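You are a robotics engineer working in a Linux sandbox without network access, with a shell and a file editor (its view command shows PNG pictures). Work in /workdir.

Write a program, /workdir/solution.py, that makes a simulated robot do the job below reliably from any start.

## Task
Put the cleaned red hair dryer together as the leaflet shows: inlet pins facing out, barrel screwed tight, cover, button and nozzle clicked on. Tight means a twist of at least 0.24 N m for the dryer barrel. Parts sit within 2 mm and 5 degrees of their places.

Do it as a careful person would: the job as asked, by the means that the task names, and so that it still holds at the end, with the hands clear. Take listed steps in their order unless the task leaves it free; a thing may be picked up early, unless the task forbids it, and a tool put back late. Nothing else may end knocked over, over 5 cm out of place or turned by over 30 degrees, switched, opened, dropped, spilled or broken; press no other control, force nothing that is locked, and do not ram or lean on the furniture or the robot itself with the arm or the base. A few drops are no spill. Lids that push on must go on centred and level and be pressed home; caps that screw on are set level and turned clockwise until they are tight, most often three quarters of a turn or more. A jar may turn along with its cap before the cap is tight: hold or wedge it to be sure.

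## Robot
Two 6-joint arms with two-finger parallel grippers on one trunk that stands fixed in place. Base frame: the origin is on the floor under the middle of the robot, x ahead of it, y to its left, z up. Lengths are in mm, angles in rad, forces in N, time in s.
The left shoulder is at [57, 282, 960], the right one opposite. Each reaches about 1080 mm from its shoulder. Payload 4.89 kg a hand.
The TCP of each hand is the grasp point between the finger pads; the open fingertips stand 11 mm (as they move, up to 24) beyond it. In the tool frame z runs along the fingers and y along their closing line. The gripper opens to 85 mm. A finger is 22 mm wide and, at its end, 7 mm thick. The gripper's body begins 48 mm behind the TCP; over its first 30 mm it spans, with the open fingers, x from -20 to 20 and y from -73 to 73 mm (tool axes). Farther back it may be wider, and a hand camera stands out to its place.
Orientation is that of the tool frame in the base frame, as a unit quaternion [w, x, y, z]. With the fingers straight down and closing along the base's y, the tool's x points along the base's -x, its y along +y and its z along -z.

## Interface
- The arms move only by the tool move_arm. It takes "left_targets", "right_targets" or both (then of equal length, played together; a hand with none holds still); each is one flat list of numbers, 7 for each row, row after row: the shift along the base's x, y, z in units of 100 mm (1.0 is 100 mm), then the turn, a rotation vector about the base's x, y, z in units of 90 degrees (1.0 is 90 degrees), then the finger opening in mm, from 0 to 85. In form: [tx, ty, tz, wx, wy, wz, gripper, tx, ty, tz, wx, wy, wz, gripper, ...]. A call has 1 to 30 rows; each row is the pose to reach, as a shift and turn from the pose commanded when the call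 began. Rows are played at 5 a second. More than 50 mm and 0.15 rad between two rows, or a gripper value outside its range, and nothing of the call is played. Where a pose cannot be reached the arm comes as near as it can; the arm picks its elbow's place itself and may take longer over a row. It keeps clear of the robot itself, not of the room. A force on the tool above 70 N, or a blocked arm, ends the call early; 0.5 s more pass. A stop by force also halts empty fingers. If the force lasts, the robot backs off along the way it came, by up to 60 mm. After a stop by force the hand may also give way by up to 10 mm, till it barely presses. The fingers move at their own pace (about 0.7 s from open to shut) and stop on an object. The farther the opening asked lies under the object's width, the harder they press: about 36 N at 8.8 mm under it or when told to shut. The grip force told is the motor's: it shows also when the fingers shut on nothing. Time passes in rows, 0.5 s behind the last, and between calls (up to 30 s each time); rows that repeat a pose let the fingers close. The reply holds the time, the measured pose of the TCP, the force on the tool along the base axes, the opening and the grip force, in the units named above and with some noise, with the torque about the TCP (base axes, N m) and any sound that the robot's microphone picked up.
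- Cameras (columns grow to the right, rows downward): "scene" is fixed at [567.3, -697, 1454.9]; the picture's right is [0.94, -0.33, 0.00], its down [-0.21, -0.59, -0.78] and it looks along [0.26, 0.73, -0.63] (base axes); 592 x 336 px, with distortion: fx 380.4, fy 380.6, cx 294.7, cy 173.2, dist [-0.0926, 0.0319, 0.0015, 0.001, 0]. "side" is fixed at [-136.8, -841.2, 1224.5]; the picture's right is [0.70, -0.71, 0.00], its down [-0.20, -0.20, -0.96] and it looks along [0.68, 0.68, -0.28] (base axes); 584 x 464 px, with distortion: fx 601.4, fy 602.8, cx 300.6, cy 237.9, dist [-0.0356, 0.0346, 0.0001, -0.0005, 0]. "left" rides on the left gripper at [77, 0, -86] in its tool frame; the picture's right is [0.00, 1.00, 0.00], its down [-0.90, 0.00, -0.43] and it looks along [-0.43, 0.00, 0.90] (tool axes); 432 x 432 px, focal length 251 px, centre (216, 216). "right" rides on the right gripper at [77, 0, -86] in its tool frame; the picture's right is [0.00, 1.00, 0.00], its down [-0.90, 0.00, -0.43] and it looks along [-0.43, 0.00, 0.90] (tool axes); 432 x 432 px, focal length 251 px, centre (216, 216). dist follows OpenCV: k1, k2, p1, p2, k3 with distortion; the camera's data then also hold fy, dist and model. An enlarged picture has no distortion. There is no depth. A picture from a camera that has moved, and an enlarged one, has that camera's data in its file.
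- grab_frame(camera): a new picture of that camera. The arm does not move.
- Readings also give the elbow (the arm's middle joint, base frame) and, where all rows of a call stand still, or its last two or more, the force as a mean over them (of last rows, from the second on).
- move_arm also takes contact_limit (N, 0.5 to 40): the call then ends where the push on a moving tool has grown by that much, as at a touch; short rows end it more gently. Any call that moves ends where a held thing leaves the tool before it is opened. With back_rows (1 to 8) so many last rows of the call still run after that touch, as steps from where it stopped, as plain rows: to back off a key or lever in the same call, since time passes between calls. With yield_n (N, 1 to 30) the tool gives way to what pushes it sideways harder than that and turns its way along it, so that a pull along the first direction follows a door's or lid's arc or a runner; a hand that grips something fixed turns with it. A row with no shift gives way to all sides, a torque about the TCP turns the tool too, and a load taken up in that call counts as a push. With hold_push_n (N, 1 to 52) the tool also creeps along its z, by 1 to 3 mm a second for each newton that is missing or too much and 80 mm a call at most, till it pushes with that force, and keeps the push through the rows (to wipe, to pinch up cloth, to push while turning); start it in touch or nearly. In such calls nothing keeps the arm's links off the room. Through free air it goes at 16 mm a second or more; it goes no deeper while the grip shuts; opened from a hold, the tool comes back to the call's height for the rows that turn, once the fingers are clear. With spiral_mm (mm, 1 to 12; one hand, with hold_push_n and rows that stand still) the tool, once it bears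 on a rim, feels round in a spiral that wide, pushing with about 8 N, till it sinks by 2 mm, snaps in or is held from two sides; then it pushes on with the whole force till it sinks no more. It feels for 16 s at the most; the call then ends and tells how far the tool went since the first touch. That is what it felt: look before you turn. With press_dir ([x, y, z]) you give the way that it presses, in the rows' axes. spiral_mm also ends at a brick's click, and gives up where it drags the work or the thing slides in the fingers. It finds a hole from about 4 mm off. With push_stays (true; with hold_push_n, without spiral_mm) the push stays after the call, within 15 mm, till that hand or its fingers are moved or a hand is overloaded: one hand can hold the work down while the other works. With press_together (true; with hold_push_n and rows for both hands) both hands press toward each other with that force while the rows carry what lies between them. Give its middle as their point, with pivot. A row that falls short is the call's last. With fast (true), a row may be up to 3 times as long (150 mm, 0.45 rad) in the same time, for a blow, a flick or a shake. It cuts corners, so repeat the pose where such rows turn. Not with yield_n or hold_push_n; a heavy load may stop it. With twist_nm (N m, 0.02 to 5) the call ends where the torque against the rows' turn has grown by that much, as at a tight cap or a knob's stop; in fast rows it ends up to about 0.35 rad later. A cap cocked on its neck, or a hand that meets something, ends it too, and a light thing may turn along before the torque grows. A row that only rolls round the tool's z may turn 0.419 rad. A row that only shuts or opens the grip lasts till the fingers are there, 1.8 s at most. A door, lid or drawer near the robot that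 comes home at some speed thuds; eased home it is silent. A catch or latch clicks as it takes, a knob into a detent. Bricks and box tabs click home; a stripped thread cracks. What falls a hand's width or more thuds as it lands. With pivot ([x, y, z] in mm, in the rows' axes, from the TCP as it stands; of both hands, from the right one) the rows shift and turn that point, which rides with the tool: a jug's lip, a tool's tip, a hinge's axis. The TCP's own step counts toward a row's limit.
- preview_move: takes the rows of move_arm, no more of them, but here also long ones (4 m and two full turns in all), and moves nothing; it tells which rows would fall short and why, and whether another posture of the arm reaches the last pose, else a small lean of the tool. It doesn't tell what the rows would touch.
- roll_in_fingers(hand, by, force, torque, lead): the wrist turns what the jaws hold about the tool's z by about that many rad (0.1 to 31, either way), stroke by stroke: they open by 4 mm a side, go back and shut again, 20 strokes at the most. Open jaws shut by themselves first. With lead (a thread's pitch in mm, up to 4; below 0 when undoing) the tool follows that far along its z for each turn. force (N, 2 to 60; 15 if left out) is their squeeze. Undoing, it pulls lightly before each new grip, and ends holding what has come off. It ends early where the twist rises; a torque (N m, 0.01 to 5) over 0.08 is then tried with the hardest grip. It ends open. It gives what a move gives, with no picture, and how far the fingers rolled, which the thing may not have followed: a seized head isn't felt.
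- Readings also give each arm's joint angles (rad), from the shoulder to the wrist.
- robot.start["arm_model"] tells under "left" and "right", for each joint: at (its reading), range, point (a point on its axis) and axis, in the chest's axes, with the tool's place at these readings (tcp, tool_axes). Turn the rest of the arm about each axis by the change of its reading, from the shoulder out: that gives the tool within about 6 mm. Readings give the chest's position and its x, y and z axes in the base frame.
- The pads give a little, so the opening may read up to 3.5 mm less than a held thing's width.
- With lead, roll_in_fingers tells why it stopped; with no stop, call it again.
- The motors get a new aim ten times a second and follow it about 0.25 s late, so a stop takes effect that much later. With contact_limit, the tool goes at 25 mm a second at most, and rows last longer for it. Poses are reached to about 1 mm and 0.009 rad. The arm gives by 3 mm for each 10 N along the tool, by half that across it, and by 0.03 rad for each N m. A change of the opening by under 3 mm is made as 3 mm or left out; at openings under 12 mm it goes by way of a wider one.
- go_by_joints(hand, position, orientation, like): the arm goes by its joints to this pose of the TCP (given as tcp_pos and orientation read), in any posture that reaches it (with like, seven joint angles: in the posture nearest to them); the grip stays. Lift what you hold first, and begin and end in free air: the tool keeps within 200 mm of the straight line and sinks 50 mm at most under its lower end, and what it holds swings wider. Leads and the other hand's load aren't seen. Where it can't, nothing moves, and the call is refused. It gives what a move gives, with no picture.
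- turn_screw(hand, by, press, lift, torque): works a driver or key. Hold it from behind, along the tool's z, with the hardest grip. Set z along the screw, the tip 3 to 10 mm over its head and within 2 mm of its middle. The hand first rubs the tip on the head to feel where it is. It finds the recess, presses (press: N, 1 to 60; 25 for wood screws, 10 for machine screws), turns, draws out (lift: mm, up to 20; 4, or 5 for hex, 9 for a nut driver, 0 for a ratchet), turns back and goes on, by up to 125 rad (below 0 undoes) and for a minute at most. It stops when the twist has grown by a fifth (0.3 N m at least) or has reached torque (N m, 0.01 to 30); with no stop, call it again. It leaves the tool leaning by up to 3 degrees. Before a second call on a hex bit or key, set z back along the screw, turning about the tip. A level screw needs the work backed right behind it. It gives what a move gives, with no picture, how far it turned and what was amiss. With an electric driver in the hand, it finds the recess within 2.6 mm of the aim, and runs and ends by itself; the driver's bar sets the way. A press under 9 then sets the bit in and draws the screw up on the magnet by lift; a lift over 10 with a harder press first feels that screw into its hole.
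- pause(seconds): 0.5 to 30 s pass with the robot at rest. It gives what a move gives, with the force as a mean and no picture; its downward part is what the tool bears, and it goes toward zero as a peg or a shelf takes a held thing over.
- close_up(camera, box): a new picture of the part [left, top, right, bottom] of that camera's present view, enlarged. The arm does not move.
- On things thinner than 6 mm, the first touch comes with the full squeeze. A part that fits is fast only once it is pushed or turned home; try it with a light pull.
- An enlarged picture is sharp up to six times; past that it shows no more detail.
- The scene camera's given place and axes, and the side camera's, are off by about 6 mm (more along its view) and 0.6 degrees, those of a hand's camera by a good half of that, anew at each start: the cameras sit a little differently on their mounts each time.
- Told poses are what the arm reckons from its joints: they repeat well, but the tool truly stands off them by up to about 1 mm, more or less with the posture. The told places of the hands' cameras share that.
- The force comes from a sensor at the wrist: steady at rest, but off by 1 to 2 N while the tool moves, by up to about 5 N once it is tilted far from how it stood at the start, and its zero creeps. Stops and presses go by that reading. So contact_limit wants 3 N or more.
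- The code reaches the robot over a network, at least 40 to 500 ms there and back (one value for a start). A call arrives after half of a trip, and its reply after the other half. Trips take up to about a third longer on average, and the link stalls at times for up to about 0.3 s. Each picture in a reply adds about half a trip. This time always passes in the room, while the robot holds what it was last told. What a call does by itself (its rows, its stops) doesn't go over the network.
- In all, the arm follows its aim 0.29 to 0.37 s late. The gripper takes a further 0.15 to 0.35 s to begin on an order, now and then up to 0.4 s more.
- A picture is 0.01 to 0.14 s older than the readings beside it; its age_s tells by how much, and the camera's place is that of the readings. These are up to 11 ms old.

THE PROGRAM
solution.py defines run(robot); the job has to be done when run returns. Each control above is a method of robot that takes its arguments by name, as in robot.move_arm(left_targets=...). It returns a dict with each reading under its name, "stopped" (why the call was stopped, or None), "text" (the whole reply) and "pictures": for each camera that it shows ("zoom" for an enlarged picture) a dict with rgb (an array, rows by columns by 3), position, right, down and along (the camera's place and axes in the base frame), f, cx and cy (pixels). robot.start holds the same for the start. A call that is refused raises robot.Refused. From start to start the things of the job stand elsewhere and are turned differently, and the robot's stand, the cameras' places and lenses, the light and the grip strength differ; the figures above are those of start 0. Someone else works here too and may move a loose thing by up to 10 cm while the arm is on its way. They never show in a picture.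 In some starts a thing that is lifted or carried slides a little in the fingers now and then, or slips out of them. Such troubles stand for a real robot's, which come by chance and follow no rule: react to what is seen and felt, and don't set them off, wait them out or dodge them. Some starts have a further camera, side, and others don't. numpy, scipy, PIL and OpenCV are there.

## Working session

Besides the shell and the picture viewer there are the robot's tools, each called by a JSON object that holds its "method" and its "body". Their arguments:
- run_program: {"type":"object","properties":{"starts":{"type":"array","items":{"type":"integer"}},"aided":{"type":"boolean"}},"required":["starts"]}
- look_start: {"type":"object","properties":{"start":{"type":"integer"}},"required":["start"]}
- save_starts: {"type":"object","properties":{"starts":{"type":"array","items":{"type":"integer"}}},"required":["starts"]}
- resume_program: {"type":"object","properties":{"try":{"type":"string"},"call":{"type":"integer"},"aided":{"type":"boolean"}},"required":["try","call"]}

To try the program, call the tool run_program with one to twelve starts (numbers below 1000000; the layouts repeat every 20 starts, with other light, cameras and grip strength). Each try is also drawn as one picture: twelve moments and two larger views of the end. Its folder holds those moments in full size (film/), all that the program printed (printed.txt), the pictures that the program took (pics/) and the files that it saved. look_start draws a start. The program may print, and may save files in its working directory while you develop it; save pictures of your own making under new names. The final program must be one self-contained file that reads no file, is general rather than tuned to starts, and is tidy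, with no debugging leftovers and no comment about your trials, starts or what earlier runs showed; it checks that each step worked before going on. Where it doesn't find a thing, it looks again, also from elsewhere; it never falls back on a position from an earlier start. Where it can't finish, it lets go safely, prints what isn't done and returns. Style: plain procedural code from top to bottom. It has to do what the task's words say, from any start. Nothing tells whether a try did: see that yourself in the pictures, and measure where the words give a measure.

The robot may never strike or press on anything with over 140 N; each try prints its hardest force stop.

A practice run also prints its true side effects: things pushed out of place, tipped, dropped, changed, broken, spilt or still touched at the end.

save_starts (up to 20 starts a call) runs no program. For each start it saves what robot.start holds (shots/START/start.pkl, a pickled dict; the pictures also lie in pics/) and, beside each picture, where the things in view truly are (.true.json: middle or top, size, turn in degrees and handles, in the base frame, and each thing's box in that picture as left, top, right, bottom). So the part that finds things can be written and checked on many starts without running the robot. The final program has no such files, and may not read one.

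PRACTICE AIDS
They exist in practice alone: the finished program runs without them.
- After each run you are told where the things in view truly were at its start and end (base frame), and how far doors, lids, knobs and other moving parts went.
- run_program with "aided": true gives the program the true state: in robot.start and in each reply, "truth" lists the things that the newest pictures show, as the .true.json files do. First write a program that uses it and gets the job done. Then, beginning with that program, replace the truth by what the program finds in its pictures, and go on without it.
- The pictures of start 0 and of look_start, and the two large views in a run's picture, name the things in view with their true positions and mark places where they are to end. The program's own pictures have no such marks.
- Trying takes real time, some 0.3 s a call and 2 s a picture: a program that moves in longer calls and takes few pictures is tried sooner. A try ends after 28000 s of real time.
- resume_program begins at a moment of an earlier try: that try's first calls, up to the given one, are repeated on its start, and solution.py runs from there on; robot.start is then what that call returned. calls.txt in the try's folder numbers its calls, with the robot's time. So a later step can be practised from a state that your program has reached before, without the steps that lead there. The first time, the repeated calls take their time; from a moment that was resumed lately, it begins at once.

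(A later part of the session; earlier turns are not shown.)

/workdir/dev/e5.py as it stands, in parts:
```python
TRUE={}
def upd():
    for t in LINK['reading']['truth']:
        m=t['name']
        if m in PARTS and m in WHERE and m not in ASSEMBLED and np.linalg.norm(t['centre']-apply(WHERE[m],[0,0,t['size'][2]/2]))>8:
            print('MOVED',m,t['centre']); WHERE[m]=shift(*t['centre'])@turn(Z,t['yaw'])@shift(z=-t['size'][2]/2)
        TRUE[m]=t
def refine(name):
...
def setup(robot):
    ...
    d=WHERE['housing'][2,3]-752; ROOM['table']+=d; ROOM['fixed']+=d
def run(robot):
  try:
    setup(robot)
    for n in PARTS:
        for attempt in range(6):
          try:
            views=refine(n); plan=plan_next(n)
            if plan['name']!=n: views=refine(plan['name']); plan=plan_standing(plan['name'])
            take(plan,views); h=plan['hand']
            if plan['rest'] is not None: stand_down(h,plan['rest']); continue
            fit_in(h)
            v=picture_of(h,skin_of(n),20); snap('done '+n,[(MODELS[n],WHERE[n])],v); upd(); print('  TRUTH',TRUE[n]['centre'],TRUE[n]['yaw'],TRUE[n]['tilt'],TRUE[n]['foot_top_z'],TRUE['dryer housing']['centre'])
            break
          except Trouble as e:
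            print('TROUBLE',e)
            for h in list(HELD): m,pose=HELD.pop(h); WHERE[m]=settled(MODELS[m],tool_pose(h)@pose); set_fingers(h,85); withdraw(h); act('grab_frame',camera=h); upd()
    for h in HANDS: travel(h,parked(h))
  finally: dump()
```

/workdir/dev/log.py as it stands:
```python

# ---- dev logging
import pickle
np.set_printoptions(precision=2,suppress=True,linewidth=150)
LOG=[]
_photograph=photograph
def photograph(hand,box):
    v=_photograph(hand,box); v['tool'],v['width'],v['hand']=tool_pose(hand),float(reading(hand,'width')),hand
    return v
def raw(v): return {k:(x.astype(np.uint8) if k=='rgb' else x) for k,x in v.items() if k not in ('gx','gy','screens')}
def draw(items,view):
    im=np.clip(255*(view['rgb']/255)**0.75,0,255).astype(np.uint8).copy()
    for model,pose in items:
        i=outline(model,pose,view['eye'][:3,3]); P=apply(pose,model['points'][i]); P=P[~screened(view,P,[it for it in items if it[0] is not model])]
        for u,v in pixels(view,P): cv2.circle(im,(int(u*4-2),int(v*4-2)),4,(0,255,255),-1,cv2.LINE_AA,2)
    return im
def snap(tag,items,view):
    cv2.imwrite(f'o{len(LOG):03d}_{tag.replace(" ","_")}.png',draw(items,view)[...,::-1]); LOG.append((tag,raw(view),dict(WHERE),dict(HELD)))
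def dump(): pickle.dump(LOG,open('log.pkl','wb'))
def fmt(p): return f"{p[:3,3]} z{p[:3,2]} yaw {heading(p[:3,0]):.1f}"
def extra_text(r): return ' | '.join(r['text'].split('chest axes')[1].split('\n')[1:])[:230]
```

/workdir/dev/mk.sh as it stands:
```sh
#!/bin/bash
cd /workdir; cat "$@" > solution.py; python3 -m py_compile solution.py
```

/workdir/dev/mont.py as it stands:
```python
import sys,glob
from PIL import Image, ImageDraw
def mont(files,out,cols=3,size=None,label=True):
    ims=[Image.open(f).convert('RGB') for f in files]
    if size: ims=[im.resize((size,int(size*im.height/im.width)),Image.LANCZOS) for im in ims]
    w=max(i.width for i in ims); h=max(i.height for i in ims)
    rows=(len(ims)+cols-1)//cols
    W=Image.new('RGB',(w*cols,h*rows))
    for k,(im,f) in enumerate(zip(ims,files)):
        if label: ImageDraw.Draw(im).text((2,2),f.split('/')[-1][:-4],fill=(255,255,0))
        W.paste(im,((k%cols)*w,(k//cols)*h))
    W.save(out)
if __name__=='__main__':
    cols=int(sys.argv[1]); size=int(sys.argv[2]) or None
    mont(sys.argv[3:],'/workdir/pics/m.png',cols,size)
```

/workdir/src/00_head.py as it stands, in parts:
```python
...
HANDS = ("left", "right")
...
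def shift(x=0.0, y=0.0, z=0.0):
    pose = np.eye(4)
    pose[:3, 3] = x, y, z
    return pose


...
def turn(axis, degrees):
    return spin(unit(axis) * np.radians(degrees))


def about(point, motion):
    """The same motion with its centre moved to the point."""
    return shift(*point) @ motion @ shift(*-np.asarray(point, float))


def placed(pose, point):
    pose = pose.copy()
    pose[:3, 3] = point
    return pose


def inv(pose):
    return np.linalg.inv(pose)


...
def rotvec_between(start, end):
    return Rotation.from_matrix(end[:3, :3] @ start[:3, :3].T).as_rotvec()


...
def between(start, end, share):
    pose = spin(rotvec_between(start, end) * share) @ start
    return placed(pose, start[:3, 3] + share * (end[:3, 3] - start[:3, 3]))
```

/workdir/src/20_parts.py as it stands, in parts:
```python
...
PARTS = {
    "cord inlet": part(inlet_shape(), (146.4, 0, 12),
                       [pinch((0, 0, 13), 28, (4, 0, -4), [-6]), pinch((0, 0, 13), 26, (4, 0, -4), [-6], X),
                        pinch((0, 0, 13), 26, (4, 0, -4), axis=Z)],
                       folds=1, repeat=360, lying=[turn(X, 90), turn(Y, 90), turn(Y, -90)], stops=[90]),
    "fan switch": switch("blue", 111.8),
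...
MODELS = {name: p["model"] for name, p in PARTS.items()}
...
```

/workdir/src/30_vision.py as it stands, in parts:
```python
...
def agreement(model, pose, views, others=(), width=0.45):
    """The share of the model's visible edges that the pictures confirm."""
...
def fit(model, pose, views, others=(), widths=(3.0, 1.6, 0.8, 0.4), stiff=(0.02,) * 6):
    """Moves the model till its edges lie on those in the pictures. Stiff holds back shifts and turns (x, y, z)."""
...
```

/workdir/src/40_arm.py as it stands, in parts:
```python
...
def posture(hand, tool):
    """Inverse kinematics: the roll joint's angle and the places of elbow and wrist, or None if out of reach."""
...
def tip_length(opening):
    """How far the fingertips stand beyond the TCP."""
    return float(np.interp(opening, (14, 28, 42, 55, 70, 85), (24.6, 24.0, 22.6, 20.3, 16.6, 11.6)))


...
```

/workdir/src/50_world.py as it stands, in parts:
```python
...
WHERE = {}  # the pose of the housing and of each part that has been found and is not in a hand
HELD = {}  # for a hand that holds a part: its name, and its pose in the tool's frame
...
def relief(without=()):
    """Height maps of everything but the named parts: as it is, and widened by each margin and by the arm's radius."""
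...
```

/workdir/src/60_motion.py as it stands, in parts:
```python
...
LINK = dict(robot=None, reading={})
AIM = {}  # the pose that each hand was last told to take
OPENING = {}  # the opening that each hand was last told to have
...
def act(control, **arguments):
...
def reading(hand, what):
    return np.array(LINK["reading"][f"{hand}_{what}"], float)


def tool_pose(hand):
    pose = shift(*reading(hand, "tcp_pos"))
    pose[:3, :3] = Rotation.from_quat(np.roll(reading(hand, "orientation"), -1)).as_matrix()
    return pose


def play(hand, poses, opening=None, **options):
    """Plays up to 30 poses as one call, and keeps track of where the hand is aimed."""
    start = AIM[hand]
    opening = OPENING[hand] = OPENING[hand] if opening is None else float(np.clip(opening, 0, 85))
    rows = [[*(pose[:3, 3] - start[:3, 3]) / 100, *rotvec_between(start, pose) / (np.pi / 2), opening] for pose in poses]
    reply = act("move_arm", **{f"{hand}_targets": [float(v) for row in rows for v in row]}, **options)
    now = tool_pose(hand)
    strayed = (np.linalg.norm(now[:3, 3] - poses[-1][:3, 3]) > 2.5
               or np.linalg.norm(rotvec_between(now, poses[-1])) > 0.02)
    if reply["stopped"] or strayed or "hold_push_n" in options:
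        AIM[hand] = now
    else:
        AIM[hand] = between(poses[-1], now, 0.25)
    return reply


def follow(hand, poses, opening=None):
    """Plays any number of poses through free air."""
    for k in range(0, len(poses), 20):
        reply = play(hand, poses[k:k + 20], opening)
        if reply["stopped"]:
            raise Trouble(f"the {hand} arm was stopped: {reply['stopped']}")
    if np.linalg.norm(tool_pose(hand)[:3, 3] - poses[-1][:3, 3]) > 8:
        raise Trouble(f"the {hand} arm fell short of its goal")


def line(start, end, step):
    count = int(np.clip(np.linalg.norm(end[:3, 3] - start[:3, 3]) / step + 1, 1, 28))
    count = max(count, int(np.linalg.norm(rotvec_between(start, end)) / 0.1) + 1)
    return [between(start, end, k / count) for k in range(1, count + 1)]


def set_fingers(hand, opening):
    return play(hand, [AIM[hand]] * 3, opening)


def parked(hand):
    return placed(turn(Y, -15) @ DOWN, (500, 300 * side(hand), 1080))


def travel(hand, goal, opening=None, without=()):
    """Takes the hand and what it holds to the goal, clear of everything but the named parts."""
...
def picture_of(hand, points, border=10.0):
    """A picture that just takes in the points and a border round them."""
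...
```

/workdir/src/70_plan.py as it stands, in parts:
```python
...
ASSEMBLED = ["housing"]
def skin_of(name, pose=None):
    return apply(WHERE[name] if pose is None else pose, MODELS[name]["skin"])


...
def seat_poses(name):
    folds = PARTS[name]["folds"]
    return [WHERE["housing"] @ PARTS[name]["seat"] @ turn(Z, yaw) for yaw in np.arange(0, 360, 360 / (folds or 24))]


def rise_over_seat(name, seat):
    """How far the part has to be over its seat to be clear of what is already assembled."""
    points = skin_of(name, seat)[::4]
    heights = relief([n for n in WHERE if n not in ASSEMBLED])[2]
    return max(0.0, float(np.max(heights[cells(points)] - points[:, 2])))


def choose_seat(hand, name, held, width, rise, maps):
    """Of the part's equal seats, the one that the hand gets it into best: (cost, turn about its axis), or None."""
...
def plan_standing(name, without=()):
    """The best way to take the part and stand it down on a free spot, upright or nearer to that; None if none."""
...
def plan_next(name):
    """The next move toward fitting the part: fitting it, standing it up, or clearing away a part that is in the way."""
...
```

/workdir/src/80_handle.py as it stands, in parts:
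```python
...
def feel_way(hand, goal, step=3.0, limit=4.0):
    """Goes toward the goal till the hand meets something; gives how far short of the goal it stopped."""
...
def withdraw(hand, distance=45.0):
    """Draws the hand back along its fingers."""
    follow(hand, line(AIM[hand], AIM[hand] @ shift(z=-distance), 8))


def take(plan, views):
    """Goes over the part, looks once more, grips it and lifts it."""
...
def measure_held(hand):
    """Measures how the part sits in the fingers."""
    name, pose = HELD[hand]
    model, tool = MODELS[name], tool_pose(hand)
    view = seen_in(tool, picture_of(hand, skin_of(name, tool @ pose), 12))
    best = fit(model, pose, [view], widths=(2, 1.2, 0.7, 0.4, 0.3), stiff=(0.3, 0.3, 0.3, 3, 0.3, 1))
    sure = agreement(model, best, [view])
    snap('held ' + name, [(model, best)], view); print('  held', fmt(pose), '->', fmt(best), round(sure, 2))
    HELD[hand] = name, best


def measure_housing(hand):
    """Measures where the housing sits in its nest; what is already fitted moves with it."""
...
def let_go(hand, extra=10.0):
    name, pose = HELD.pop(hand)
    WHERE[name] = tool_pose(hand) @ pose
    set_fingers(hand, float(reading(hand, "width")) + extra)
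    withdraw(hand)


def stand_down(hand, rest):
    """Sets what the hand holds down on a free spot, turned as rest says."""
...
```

```bash
cd /workdir && python3 - <<'E'
s=open('dev/e5.py').read()
open('dev/aid.py','w').write(s[:s.index('def run(robot)')])
open('dev/e6.py','w').write('''
def zat(hand): return (inv(WHERE['housing']) @ tool_pose(hand) @ HELD[hand][1])[:3,3]
def fit_in(hand):
    name, width = HELD[hand][0], float(reading(hand, "width"))
    rise = rise_over_seat(name, seat_poses(name)[0])
    _, k = choose_seat(hand, name, HELD[hand][1], width, rise, relief(ASSEMBLED))
    def goal(height):
        return shift(z=height) @ seat_poses(name)[k] @ inv(HELD[hand][1])
    travel(hand, next(pose for pose in (goal(rise + 20) @ shift(x=-d) for d in (40, 25, 10, 0)) if posture(hand, pose)))
    measure_held(hand)
    measure_housing(hand)
    follow(hand, line(AIM[hand], goal(rise + 12), 15) + line(goal(rise + 12), goal(rise + 4), 4))
    short = feel_way(hand, goal(-3))
    print('  AT', zat(hand), reading(hand, 'ft_force'), reading(hand, 'wrist_torque'))
    h=short-3
    for i in range(40):
        h-=1.5
        if h<-6: break
        r=play(hand,[goal(h)]*3)
        print('   ',round(h+PARTS[name]['seat'][2,3],1),zat(hand),reading(hand,'ft_force'),reading(hand,'wrist_torque'),reading(hand,'width'),r.get('heard'),r['stopped'])
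        if reading(hand,'ft_force')[2]>30: break
    measure_held(hand)
    print('  END', zat(hand))
    let_go(hand)
    ASSEMBLED.append(name)
def run(robot):
  try:
    setup(robot)
    for n in list(PARTS)[5:9]:
        for attempt in range(3):
            views=refine(n); plan=plan_next(n)
            if plan['name']!=n: views=refine(plan['name']); plan=plan_standing(plan['name'])
            take(plan,views); h=plan['hand']
            if plan['rest'] is not None: stand_down(h,plan['rest']); continue
            fit_in(h)
            v=picture_of(h,skin_of(n),20); snap('done '+n,[(MODELS[n],WHERE[n])],v); upd(); print('  TRUTH',[(m,TRUE[m]['foot_top_z']) for m in ASSEMBLED[1:]])
            break
    for h in HANDS: travel(h,parked(h))
  finally: dump()
''')
E
dev/mk.sh src/*.py dev/log.py dev/aid.py dev/e6.py
```

```text
(no output)
```

{"method": "run_program", "body": {"starts": [20], "aided": true}}

```text
start 20: the program crashed; ended at 114 s after 63 calls; force stops 0; side effects: none; picture: runs/014_start20/film.png
truly, at the start (base frame, mm): lint filter middle [691.0, 144.0, 747.0], turned 92.0 degrees; hair guard middle [809.0, 409.0, 757.0], turned 178.0 degrees; fan wheel middle [981.0, 462.0, 757.0], turned -42.0 degrees; dryer motor middle [905.0, 330.0, 770.0], turned -90.0 degrees; heater coil middle [883.0, 234.0, 785.0], turned -38.0 degrees; heat sleeve middle [918.0, 162.0, 787.0], turned -173.0 degrees; front grille middle [905.0, -12.0, 762.0], turned -90.0 degrees; heat switch middle [709.0, -111.0, 758.0], turned 39.0 degrees; fan switch middle [854.0, -57.0, 770.0], turned 0.0 degrees; cord inlet middle [850.0, -152.0, 765.0], turned 100.0 degrees; dryer barrel middle [913.0, 80.0, 803.0], turned -90.0 degrees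; dryer nozzle middle [913.0, -103.0, 785.0], turned -90.0 degrees; handle cover middle [862.0, -263.0, 755.0], turned 26.0 degrees; cool button middle [697.0, -253.0, 746.0], turned 98.0 degrees; dryer housing middle [790.0, 111.0, 781.0], turned -90.0 degrees; dryer board middle [845.0, 125.0, 759.0], turned -90.0 degrees
truly, at the end (base frame, mm): lint filter middle [791.0, 174.0, 767.0], turned 96.0 degrees; hair guard middle [809.0, 409.0, 757.0], turned 178.0 degrees; fan wheel middle [982.0, 462.0, 757.0], turned -42.0 degrees; dryer motor middle [905.0, 330.0, 770.0], turned -90.0 degrees; heater coil middle [883.0, 234.0, 785.0], turned -38.0 degrees; heat sleeve middle [918.0, 162.0, 787.0], turned -173.0 degrees; front grille middle [905.0, -12.0, 762.0], turned -90.0 degrees; heat switch middle [709.0, -111.0, 758.0], turned 39.0 degrees; fan switch middle [854.0, -57.0, 770.0], turned 0.0 degrees; cord inlet middle [850.0, -152.0, 765.0], turned 100.0 degrees; dryer barrel middle [913.0, 80.0, 803.0], turned -90.0 degrees; dryer nozzle middle [913.0, -103.0, 785.0], turned -90.0 degrees; handle cover middle [863.0, -263.0, 755.0], turned 26.0 degrees; cool button middle [697.0, -253.0, 746.0], turned 98.0 degrees; dryer housing middle [790.0, 110.0, 781.0], turned -90.0 degrees; dryer board middle [845.0, 125.0, 759.0], turned -90.0 degrees
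] [-2.4  0.8 12.1] [0.12 0.04 0.03] 14.8 None None
    30.0 [ 0.35 -0.25 30.87] [-3.4  1.3 12.1] [0.1  0.01 0.02] 14.8 None None
    28.5 [-0.18 -0.2  28.66] [-1.4 -0.7 10.8] [ 0.04 -0.06  0.03] 14.8 None None
    27.0 [ 0.05 -0.05 27.57] [-3.3  1.  11.7] [ 0.11 -0.03  0.02] 14.8 None None
    25.5 [ 0.25 -0.05 25.17] [-3.   0.6 11.7] [0.13 0.02 0.02] 14.8 None None
    24.0 [ 0.26 -0.13 23.66] [-2.8  1.2 11.3] [0.1  0.04 0.03] 14.8 None None
    22.5 [ 0.12 -0.14 22.26] [-0.5 -1.2 10.7] [0.09 0.09 0.02] 14.8 None None
    21.0 [ 0.16 -0.03 21.76] [-2.5  1.3 11.7] [0.06 0.1  0.02] 14.8 None None
    19.5 [-0.14  0.17 19.56] [-2.4  1.2 11.4] [0.09 0.09 0.02] 14.8 None None
    18.0 [-0.04  0.07 17.96] [-2.4  0.7 11.4] [0.12 0.08 0.01] 14.8 None None
    16.5 [ 0.03  0.23 16.16] [-0.2 -1.4 10.3] [0.11 0.04 0.03] 14.8 None None
    15.0 [-0.03 -0.07 14.66] [-2.   0.3 11.2] [0.17 0.04 0.03] 14.8 None None
    13.5 [-0.03  0.13 13.66] [-1.9  0.6 11.1] [0.14 0.05 0.03] 14.8 None None
    12.0 [-0.06  0.29 12.06] [-1.2 -1.1 10.7] [0.09 0.04 0.03] 14.8 None None
    10.5 [-0.13  0.23 10.66] [-2.1  0.3 11.2] [0.2  0.1  0.02] 14.8 None None
    9.0 [ 0.14 -0.01  9.56] [-1.5 -1.4 11.2] [0.12 0.08 0.02] 14.8 None None
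    7.5 [-0.16  0.12  8.76] [-1.5 -1.2 13.1] [ 0.18  0.09 -0.01] 14.8 None None
    6.0 [-0.16  0.18  8.66] [-2.2 -1.  15.4] [ 0.17  0.05 -0.01] 14.8 None None
    4.5 [-0.28  0.39  8.46] [-6.3  1.1 27.9] [ 1.45 -0.13  0.15] 14.8 None None
    3.0 [0.76 0.8  8.46] [-2.9 -6.7 32.4] [1.13 0.18 0.06] 14.4 None None
  held [ 0.39  0.07 30.74] z[-0.   -0.01 -1.  ] yaw 80.0 -> [11.42  1.14 18.62] z[-0.11 -0.04 -0.99] yaw 80.7 0.18
  END [-2.24 -9.92 20.53]
Traceback (most recent call last):
  File "solution.py", line 1253, in run
    fit_in(h)
    ~~~~~~^^^
  File "solution.py", line 1242, in fit_in
    let_go(hand)
    ~~~~~~^^^^^^
  File "solution.py", line 1104, in let_go
    withdraw(hand)
    ~~~~~~~~^^^^^^
  File "solution.py", line 1047, in withdraw
    follow(hand, line(AIM[hand], AIM[hand] @ shift(z=-distance), 8))
    ~~~~~~^^^^^^^^^^^^^^^^^^^^^^^^^^^^^^^^^^^^^^^^^^^^^^^^^^^^^^^^^^
  File "solution.py", line 717, in follow
    raise Trouble(f"the {hand} arm fell short of its goal")
<run_path>.Trouble: the left arm fell short of its goal
```

```bash
cd /workdir && cut -c1-200 runs/014_start20/printed.txt | head -18; python3 dev/mont.py 3 500 runs/014_start20/o00[1-3]*.png
```

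```text
housing [790.38 174.85 750.87] z[ 0. -0.  1.] yaw -90.0
lint filter refined [691.6  143.42 740.04] z[-0.    0.01  1.  ] yaw 92.2 0.8
  pre lint filter [691.53 143.68 740.21] z[-0.    0.01  1.  ] yaw 92.1 0.79
  grip 0.0 14.8 27.6 [-0.2 -0.5 -0.3]
  held [ 0.08  0.   31.09] z[ 0. -0. -1.] yaw 80.1 -> [ 0.39  0.07 30.74] z[-0.   -0.01 -1.  ] yaw 80.0 0.68
  housing [789.73 174.56 751.4 ] z[ 0. -0.  1.] yaw -89.8 0.62
  AT [-0.27  0.63 38.96] [ 0.5 -0.8 -0.4] [0.09 0.08 0.02]
    37.5 [-0.07  0.09 38.46] [1.5 1.3 0.2] [0.04 0.05 0.03] 14.8 None None
    36.0 [-0.11 -0.05 38.47] [-0.1  0.4  3.1] [0.09 0.04 0.03] 14.8 None None
    34.5 [ 0.39 -0.03 36.76] [-1.   1.   8.8] [0.06 0.03 0.03] 14.8 None None
    33.0 [ 0.34 -0.11 35.66] [-1.6  1.6 10.2] [0.02 0.   0.01] 14.8 None None
    31.5 [ 0.14 -0.26 32.76] [-2.4  0.8 12.1] [0.12 0.04 0.03] 14.8 None None
    30.0 [ 0.35 -0.25 30.87] [-3.4  1.3 12.1] [0.1  0.01 0.02] 14.8 None None
    28.5 [-0.18 -0.2  28.66] [-1.4 -0.7 10.8] [ 0.04 -0.06  0.03] 14.8 None None
    27.0 [ 0.05 -0.05 27.57] [-3.3  1.  11.7] [ 0.11 -0.03  0.02] 14.8 None None
    25.5 [ 0.25 -0.05 25.17] [-3.   0.6 11.7] [0.13 0.02 0.02] 14.8 None None
    24.0 [ 0.26 -0.13 23.66] [-2.8  1.2 11.3] [0.1  0.04 0.03] 14.8 None None
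    22.5 [ 0.12 -0.14 22.26] [-0.5 -1.2 10.7] [0.09 0.09 0.02] 14.8 None None
```

View /workdir/pics/m.png

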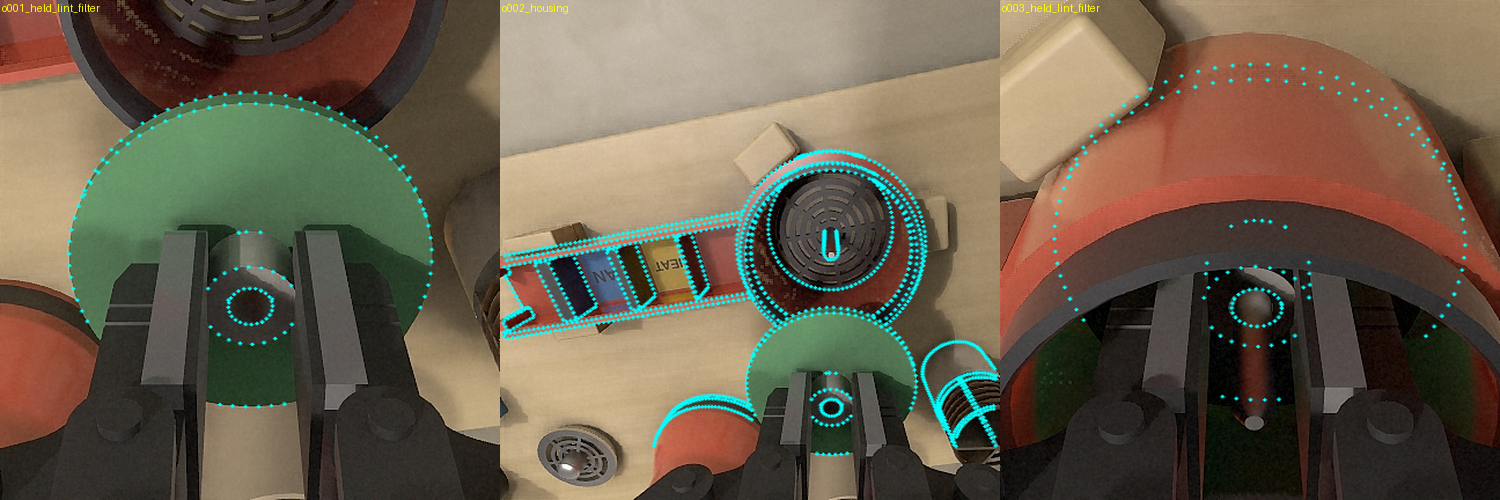

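```bash
cd /workdir && python3 dev/mont.py 5 380 runs/013_start20/o03[89]*.png runs/013_start20/o04[1235679]*.png runs/013_start20/o05[01345]*.png runs/013_start20/o068*
```

```text
(no output)
```

View /workdir/pics/m.png

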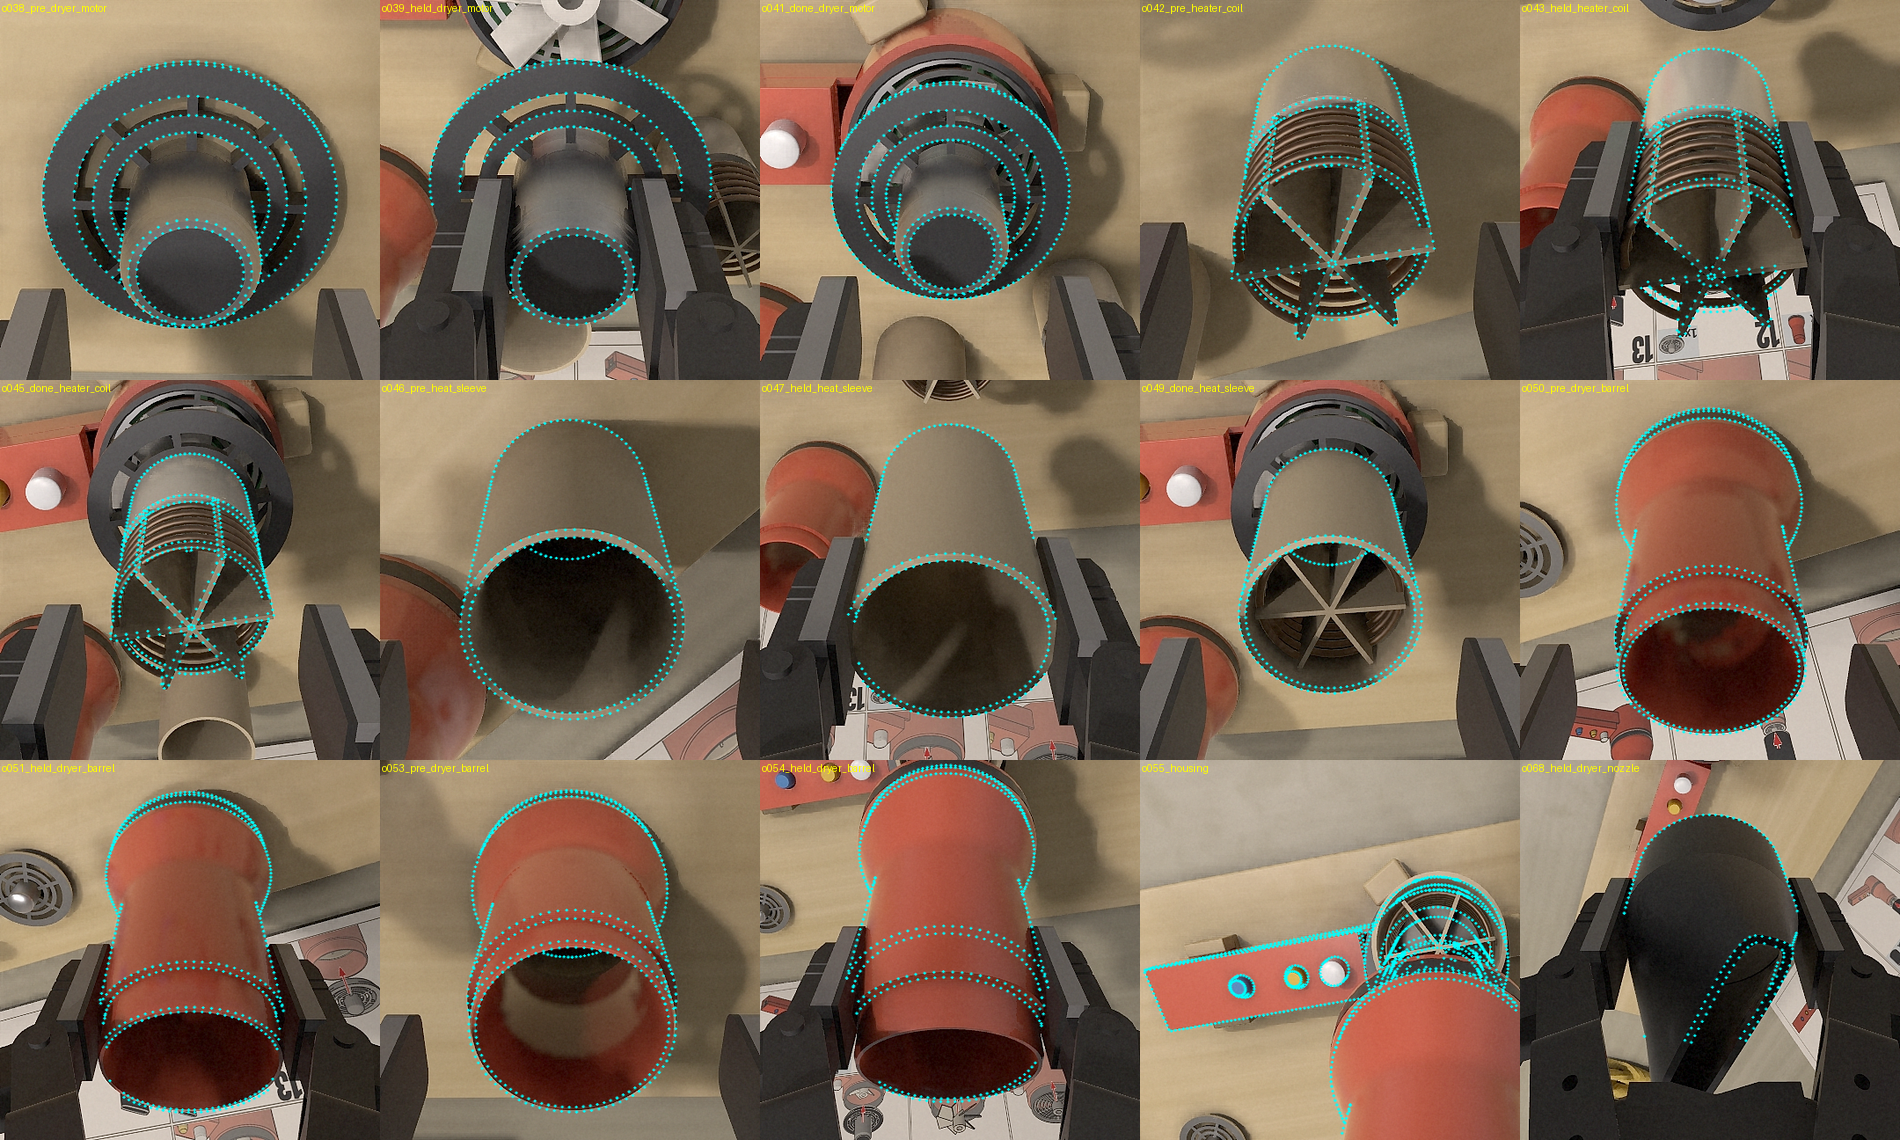

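```bash
cd /workdir && python3 - <<'E'
s=open('src/60_motion.py').read()
old=s[s.index("    now = tool_pose(hand)\n    strayed"):s.index("def follow")]
new='''    now = tool_pose(hand)
    strayed = (np.linalg.norm(now[:3, 3] - poses[-1][:3, 3]) > 2.5
               or np.linalg.norm(rotvec_between(now, poses[-1])) > 0.02)
    if reply["stopped"] or "hold_push_n" in options:
        AIM[hand] = now
    elif np.linalg.norm(reading(hand, "ft_force")) > 7:  # the arm gives way, but keeps its aim
        AIM[hand] = poses[-1]
    else:
        AIM[hand] = now if strayed else between(poses[-1], now, 0.25)
    return reply


'''
open('src/60_motion.py','w').write(s.replace(old,new))
s=open('src/80_handle.py').read()
s=s.replace('''    follow(hand, line(AIM[hand], AIM[hand] @ shift(z=-distance), 8))''','''    play(hand, line(AIM[hand], AIM[hand] @ shift(z=-distance), 8))
    AIM[hand] = tool_pose(hand)''')
s=s.replace('''    best = fit(model, pose, [view], widths=(2, 1.2, 0.7, 0.4, 0.3), stiff=(0.3, 0.3, 0.3, 3, 0.3, 1))
    sure = agreement(model, best, [view])
''','''    best, sure = pose, 0.0
    for swing in (0, 8, -8, 16, -16, 26, -26):
        start = about((tip_length(OPENING[hand]) - 12) * Z, turn(Y, swing)) @ pose
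        found = fit(model, start, [view], widths=(3, 2, 1.2, 0.7, 0.4, 0.3), stiff=(0.3, 0.3, 0.3, 3, 0.3, 1))
        sure, best = max((sure, best), (agreement(model, found, [view]), found), key=lambda option: option[0])
        if sure > 0.5:
            break
''')
open('src/80_handle.py','w').write(s)
open('dev/e6.py','w').write('''
def zat(hand): return (inv(WHERE['housing']) @ tool_pose(hand) @ HELD[hand][1])[:3,3]
def tipz(hand): return tool_pose(hand)[2,3]-tip_length(float(reading(hand,'width')))-WHERE['housing'][2,3]
def ft(hand,r): return f"{reading(hand,'ft_force')} {reading(hand,'wrist_torque')} w{reading(hand,'width')} {r.get('heard')} {(r['stopped'] or '')[:60]}"
def fit_in(hand):
    name, width = HELD[hand][0], float(reading(hand, "width"))
    rise = rise_over_seat(name, seat_poses(name)[0])
    _, k = choose_seat(hand, name, HELD[hand][1], width, rise, relief(ASSEMBLED))
    def goal(height):
        return shift(z=height) @ seat_poses(name)[k] @ inv(HELD[hand][1])
    travel(hand, next(pose for pose in (goal(rise + 20) @ shift(x=-d) for d in (40, 25, 10, 0)) if posture(hand, pose)))
    measure_held(hand)
    measure_housing(hand)
    follow(hand, line(AIM[hand], goal(rise + 12), 15) + line(goal(rise + 12), goal(rise + 4), 4))
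    low = 9 if name=='lint filter' else -12
    short = feel_way(hand, goal(low))
    print('  AT', zat(hand), ft(hand,LINK['reading']))
    if name == "dryer barrel":
        for i in range(3):
            reply = act('roll_in_fingers', hand=hand, by=8, force=30, torque=.35, lead=3); AIM[hand] = tool_pose(hand); OPENING[hand] = float(reading(hand, 'width'))
            print('  barrel', zat(hand), extra_text(reply)); act('grab_frame',camera=hand); upd(); print(TRUE[name])
            if reply['stopped']: break
    else:
        r=play(hand,line(AIM[hand],goal(low),2),contact_limit=40 if name=='dryer nozzle' else 25)
        print('  PUSH', zat(hand), ft(hand,r))
    if name in ('lint filter','hair guard','fan wheel'):
        n,pose=HELD.pop(hand); WHERE[name]=tool_pose(hand)@pose; top=skin_of(name)[:,2].max()
        set_fingers(hand,21); withdraw(hand,top+5-(tool_pose(hand)[2,3]-24.5)); set_fingers(hand,8); print('   fingers',reading(hand,'width'))
        feel_way(hand,shift(z=-12)@AIM[hand],2); H=MODELS[name]['corners'][:,2].max(); print('   touch',tipz(hand)-H)
        for F in (25,35):
            r=play(hand,[AIM[hand]]*10,hold_push_n=F); print('   press',tipz(hand)-H,ft(hand,r))
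        withdraw(hand,5);feel_way(hand,shift(z=-12)@AIM[hand],2); print('   touch',tipz(hand)-H)
        WHERE[name]=placed(WHERE[name],WHERE['housing'][:3,3]+(tipz(hand)-H)*Z)
        withdraw(hand,70)
    else: let_go(hand)
    ASSEMBLED.append(name)
def run(robot):
  try:
    setup(robot)
    for n in list(PARTS)[5:]:
        for attempt in range(3):
            views=refine(n); plan=plan_next(n)
            if plan['name']!=n: views=refine(plan['name']); plan=plan_standing(plan['name'])
            take(plan,views); h=plan['hand']
            if plan['rest'] is not None: stand_down(h,plan['rest']); continue
            fit_in(h)
            v=picture_of(h,skin_of(n),20); snap('done '+n,[(MODELS[n],WHERE[n])],v); upd(); print('  TRUTH',[(m[-5:],TRUE[m]['foot_top_z'][0]-752) for m in ASSEMBLED[1:]])
            break
    for h in HANDS: travel(h,parked(h))
  finally: dump()
''')
E
dev/mk.sh src/*.py dev/log.py dev/aid.py dev/e6.py
```

```text
(no output)
```

{"method": "run_program", "body": {"starts": [20], "aided": true}}

```text
start 20: the program crashed; ended at 433 s after 192 calls; force stops 0; side effects: td barrel is still touched; picture: runs/015_start20/film.png
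truly, at the start (base frame, mm): lint filter middle [691.0, 144.0, 747.0], turned 92.0 degrees; hair guard middle [809.0, 409.0, 757.0], turned 178.0 degrees; fan wheel middle [981.0, 462.0, 757.0], turned -42.0 degrees; dryer motor middle [905.0, 330.0, 770.0], turned -90.0 degrees; heater coil middle [883.0, 234.0, 785.0], turned -38.0 degrees; heat sleeve middle [918.0, 162.0, 787.0], turned -173.0 degrees; front grille middle [905.0, -12.0, 762.0], turned -90.0 degrees; heat switch middle [709.0, -111.0, 758.0], turned 39.0 degrees; fan switch middle [854.0, -57.0, 770.0], turned 0.0 degrees; cord inlet middle [850.0, -152.0, 765.0], turned 100.0 degrees; dryer barrel middle [913.0, 80.0, 803.0], turned -90.0 degrees; dryer nozzle middle [913.0, -103.0, 785.0], turned -90.0 degrees; handle cover middle [862.0, -263.0, 755.0], turned 26.0 degrees; cool button middle [697.0, -253.0, 746.0], turned 98.0 degrees; dryer housing middle [790.0, 111.0, 781.0], turned -90.0 degrees; dryer board middle [845.0, 125.0, 759.0], turned -90.0 degrees
truly, at the end (base frame, mm): lint filter middle [791.0, 174.0, 763.0], turned 90.0 degrees; hair guard middle [791.0, 174.0, 776.0], turned 162.0 degrees; fan wheel middle [791.0, 174.0, 792.0], turned -41.0 degrees; dryer motor middle [791.0, 174.0, 822.0], turned -90.0 degrees; heater coil middle [791.0, 174.0, 845.0], turned -30.0 degrees; heat sleeve middle [791.0, 174.0, 847.0], turned -122.0 degrees; front grille middle [906.0, -12.0, 762.0], turned -90.0 degrees; heat switch middle [709.0, -111.0, 758.0], turned 39.0 degrees; fan switch middle [855.0, -57.0, 770.0], turned 0.0 degrees; cord inlet middle [850.0, -152.0, 765.0], turned 100.0 degrees; dryer barrel middle [851.0, 292.0, 825.0], turned -61.0 degrees; dryer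 nozzle middle [913.0, -104.0, 785.0], turned -90.0 degrees; handle cover middle [863.0, -263.0, 755.0], turned 26.0 degrees; cool button middle [697.0, -253.0, 746.0], turned 98.0 degrees; dryer housing middle [791.0, 110.0, 781.0], turned -90.0 degrees; dryer board middle [846.0, 125.0, 759.0], turned -90.0 degrees
 -159.9 -> [-0.17 -0.1  47.23] z[-0.  0. -1.] yaw -160.1 0.55
  housing [790.19 174.18 751.75] z[-0. -0.  1.] yaw -89.8 0.65
  AT [ 0.02  0.29 59.62] [ 0.7 -0.9  0.6] [0.1  0.08 0.02] w37.6 None stopped in row 15 (left hand): the force on the tool changed
  PUSH [ 0.13  0.47 59.52] [-2.   1.4 21.2] [0.11 0.28 0.01] w37.6 None 
  TRUTH [('ilter', 4.0), ('guard', 19.0), ('wheel', 30.0), ('motor', 52.0), (' coil', 60.0)]
heat sleeve refined [918.67 161.52 751.52] z[ 0. -0.  1.] yaw -170.3 0.65
  pre heat sleeve [918.64 161.65 751.53] z[ 0. -0.  1.] yaw -170.3 0.65
  grip -0.3 42.8 39.0 [ 0.2 -0.7  0.3]
  held [-0.03  0.   66.07] z[-0. -0. -1.] yaw -60.3 -> [ 0.44  0.14 65.87] z[-0. -0. -1.] yaw -59.3 0.61
  housing [790.16 174.23 751.6 ] z[-0. -0.  1.] yaw -89.9 0.65
  AT [-0.25  0.13 60.23] [ 0.8 -0.6  1. ] [0.06 0.1  0.01] w42.8 None stopped in row 27 (left hand): the force on the tool changed
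  PUSH [-0.16  0.27 60.23] [-1.7  1.4 23.2] [0.08 0.33 0.15] w42.8 None 
  TRUTH [('ilter', 4.0), ('guard', 19.0), ('wheel', 30.0), ('motor', 52.0), (' coil', 60.0), ('leeve', 60.0)]
dryer barrel refined [913.5   79.86 751.77] z[ 0. -0.  1.] yaw -87.9 0.6
  pre dryer barrel [913.59  79.86 751.84] z[-0. -0.  1.] yaw -88.1 0.68
  grip -0.3 54.4 33.7 [ 0.1 -0.6  0.7]
  held [12.9   0.   83.48] z[-0.17  0.01 -0.98] yaw -109.7 -> [13.18 -0.31 83.52] z[-0.17  0.01 -0.99] yaw -109.4 0.56
  held [13.18 -0.31 83.52] z[-0.17  0.01 -0.99] yaw -109.4 -> [13.17 -0.29 83.38] z[-0.17  0.01 -0.99] yaw -108.8 0.59
  stood [851.   293.   751.51] z[0. 0. 1.] yaw -60.0 3.6
dryer barrel refined [851.61 292.67 751.36] z[-0.  0.  1.] yaw -58.3 0.59
  pre dryer barrel [851.81 292.35 751.62] z[-0.  0.  1.] yaw -58.0 0.7
  grip -0.4 54.4 32.3 [0.8 0.1 0.7]
Traceback (most recent call last):
  File "solution.py", line 1272, in run
    fit_in(h)
    ~~~~~~^^^
  File "solution.py", line 1237, in fit_in
    travel(hand, next(pose for pose in (goal(rise + 20) @ shift(x=-d) for d in (40, 25, 10, 0)) if posture(hand, pose)))
    ~~~~~~^^^^^^^^^^^^^^^^^^^^^^^^^^^^^^^^^^^^^^^^^^^^^^^^^^^^^^^^^^^^^^^^^^^^^^^^^^^^^^^^^^^^^^^^^^^^^^^^^^^^^^^^^^^^^^
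  File "solution.py", line 744, in travel
    raise Trouble(f"the {hand} arm has no clear way")
<run_path>.Trouble: the left arm has no clear way
```

```bash
cd /workdir && cut -c1-260 runs/015_start20/printed.txt | grep -v "refined\|pre \|grip\|housing"
```

```text
  held [ 0.44  0.   30.59] z[-0. -0. -1.] yaw 80.1 -> [ 0.54  0.07 30.37] z[-0.01 -0.01 -1.  ] yaw 79.8 0.66
  AT [ 0.42  0.02 39.17] [-0.4 -0.8 -1.1] [ 0.09 -0.03  0.02] w14.8 None stopped in row 10 (left hand): the force on the tool changed
  PUSH [-0.11  0.38 18.27] [-2.4 -0.1 12. ] [0.1  0.08 0.02] w14.8 None 
   fingers 7.6
   touch 17.743894201681975
   press 4.843894201681996 [-7.3  1.6 24.5] [0.06 0.23 0.02] w7.6 None 
   press 4.743894201681973 [-10.8   2.2  35.8] [0.12 0.3  0.01] w7.9 None 
   touch 5.043894201682042
  TRUTH [('ilter', 4.0)]
  held [ 0.12  0.   27.8 ] z[ 0.01 -0.   -1.  ] yaw 9.9 -> [ 0.34  0.1  26.77] z[-0.   -0.02 -1.  ] yaw 9.0 0.65
  AT [ 0.3  -0.56 20.37] [ 0.2 -1.   1.3] [0.12 0.04 0.02] w14.8 None stopped in row 16 (left hand): the force on the tool changed
  PUSH [ 0.01  0.7  19.37] [-0.4 -1.1  2.4] [0.14 0.05 0.02] w14.8 None stopped in row 8 (left hand): the force on the tool changed 
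   fingers 7.6
   touch 19.837349026387823
   press 19.437349026387732 [-5.9  0.8 23.7] [0.2  0.24 0.03] w7.6 None 
   press 19.337349026387823 [-9.3  1.8 35.5] [0.21 0.3  0.01] w7.6 None 
   touch 19.537349026387755
  TRUTH [('ilter', 4.0), ('guard', 19.0)]
  held [ 6.19  0.   37.75] z[-0.34 -0.   -0.94] yaw -138.2 -> [ 3.68 -0.47 40.05] z[-0.32  0.02 -0.95] yaw -139.7 0.63
  held [ 3.68 -0.47 40.05] z[-0.32  0.02 -0.95] yaw -139.7 -> [ 3.96 -0.43 39.81] z[-0.32  0.01 -0.95] yaw -139.6 0.61
  stood [775.   313.   751.51] z[0. 0. 1.] yaw -40.0 2.0
  held [ 0.38  0.   37.24] z[ 0. -0. -1.] yaw -140.1 -> [ 0.93 -0.12 36.32] z[-0.01  0.01 -1.  ] yaw -139.9 0.52
  AT [ 0.6  -0.4  30.29] [ 0.1 -0.5  0.8] [ 0.05 -0.02  0.02] w14.8 None stopped in row 11 (left hand): the force on the tool changed
  PUSH [ 0.56  0.9  29.29] [-0.5 -0.6  3. ] [0.08 0.02 0.02] w14.8 None stopped in row 8 (left hand): the force on the tool changed 
   fingers 7.6
   touch 30.218555037617648
   press 29.918555037617693 [-4.3 -1.4 25.4] [0.05 0.18 0.02] w7.9 None 
   press 29.81855503761767 [-7.   0.  34.8] [0.06 0.27 0.02] w8.5 None 
   touch 30.218555037617648
  TRUTH [('ilter', 4.0), ('guard', 19.0), ('wheel', 30.0)]
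  held [ 0.15  0.   38.64] z[ 0. -0. -1.] yaw -89.9 -> [ 0.35  0.08 38.32] z[ 0.   -0.01 -1.  ] yaw -89.8 0.64
  AT [-0.23  0.13 52.8 ] [-0.1 -0.4  0.8] [0.06 0.01 0.01] w28.1 None stopped in row 6 (left hand): the force on the tool changed 
  PUSH [-0.23  0.25 52.8 ] [-6.2  0.7 22.4] [0.22 0.1  0.02] w28.1 None 
  TRUTH [('ilter', 4.0), ('guard', 19.0), ('wheel', 30.0), ('motor', 52.0)]
  held [-0.06  0.   47.47] z[ 0.    0.01 -1.  ] yaw -159.9 -> [-0.17 -0.1  47.23] z[-0.  0. -1.] yaw -160.1 0.55
  AT [ 0.02  0.29 59.62] [ 0.7 -0.9  0.6] [0.1  0.08 0.02] w37.6 None stopped in row 15 (left hand): the force on the tool changed
  PUSH [ 0.13  0.47 59.52] [-2.   1.4 21.2] [0.11 0.28 0.01] w37.6 None 
  TRUTH [('ilter', 4.0), ('guard', 19.0), ('wheel', 30.0), ('motor', 52.0), (' coil', 60.0)]
  held [-0.03  0.   66.07] z[-0. -0. -1.] yaw -60.3 -> [ 0.44  0.14 65.87] z[-0. -0. -1.] yaw -59.3 0.61
  AT [-0.25  0.13 60.23] [ 0.8 -0.6  1. ] [0.06 0.1  0.01] w42.8 None stopped in row 27 (left hand): the force on the tool changed
  PUSH [-0.16  0.27 60.23] [-1.7  1.4 23.2] [0.08 0.33 0.15] w42.8 None 
  TRUTH [('ilter', 4.0), ('guard', 19.0), ('wheel', 30.0), ('motor', 52.0), (' coil', 60.0), ('leeve', 60.0)]
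  held [12.9   0.   83.48] z[-0.17  0.01 -0.98] yaw -109.7 -> [13.18 -0.31 83.52] z[-0.17  0.01 -0.99] yaw -109.4 0.56
  held [13.18 -0.31 83.52] z[-0.17  0.01 -0.99] yaw -109.4 -> [13.17 -0.29 83.38] z[-0.17  0.01 -0.99] yaw -108.8 0.59
  stood [851.   293.   751.51] z[0. 0. 1.] yaw -60.0 3.6
Traceback (most recent call last):
  File "solution.py", line 1272, in run
    fit_in(h)
    ~~~~~~^^^
  File "solution.py", line 1237, in fit_in
    travel(hand, next(pose for pose in (goal(rise + 20) @ shift(x=-d) for d in (40, 25, 10, 0)) if posture(hand, pose)))
    ~~~~~~^^^^^^^^^^^^^^^^^^^^^^^^^^^^^^^^^^^^^^^^^^^^^^^^^^^^^^^^^^^^^^^^^^^^^^^^^^^^^^^^^^^^^^^^^^^^^^^^^^^^^^^^^^^^^^
  File "solution.py", line 744, in travel
    raise Trouble(f"the {hand} arm has no clear way")
<run_path>.Trouble: the left arm has no clear way
```

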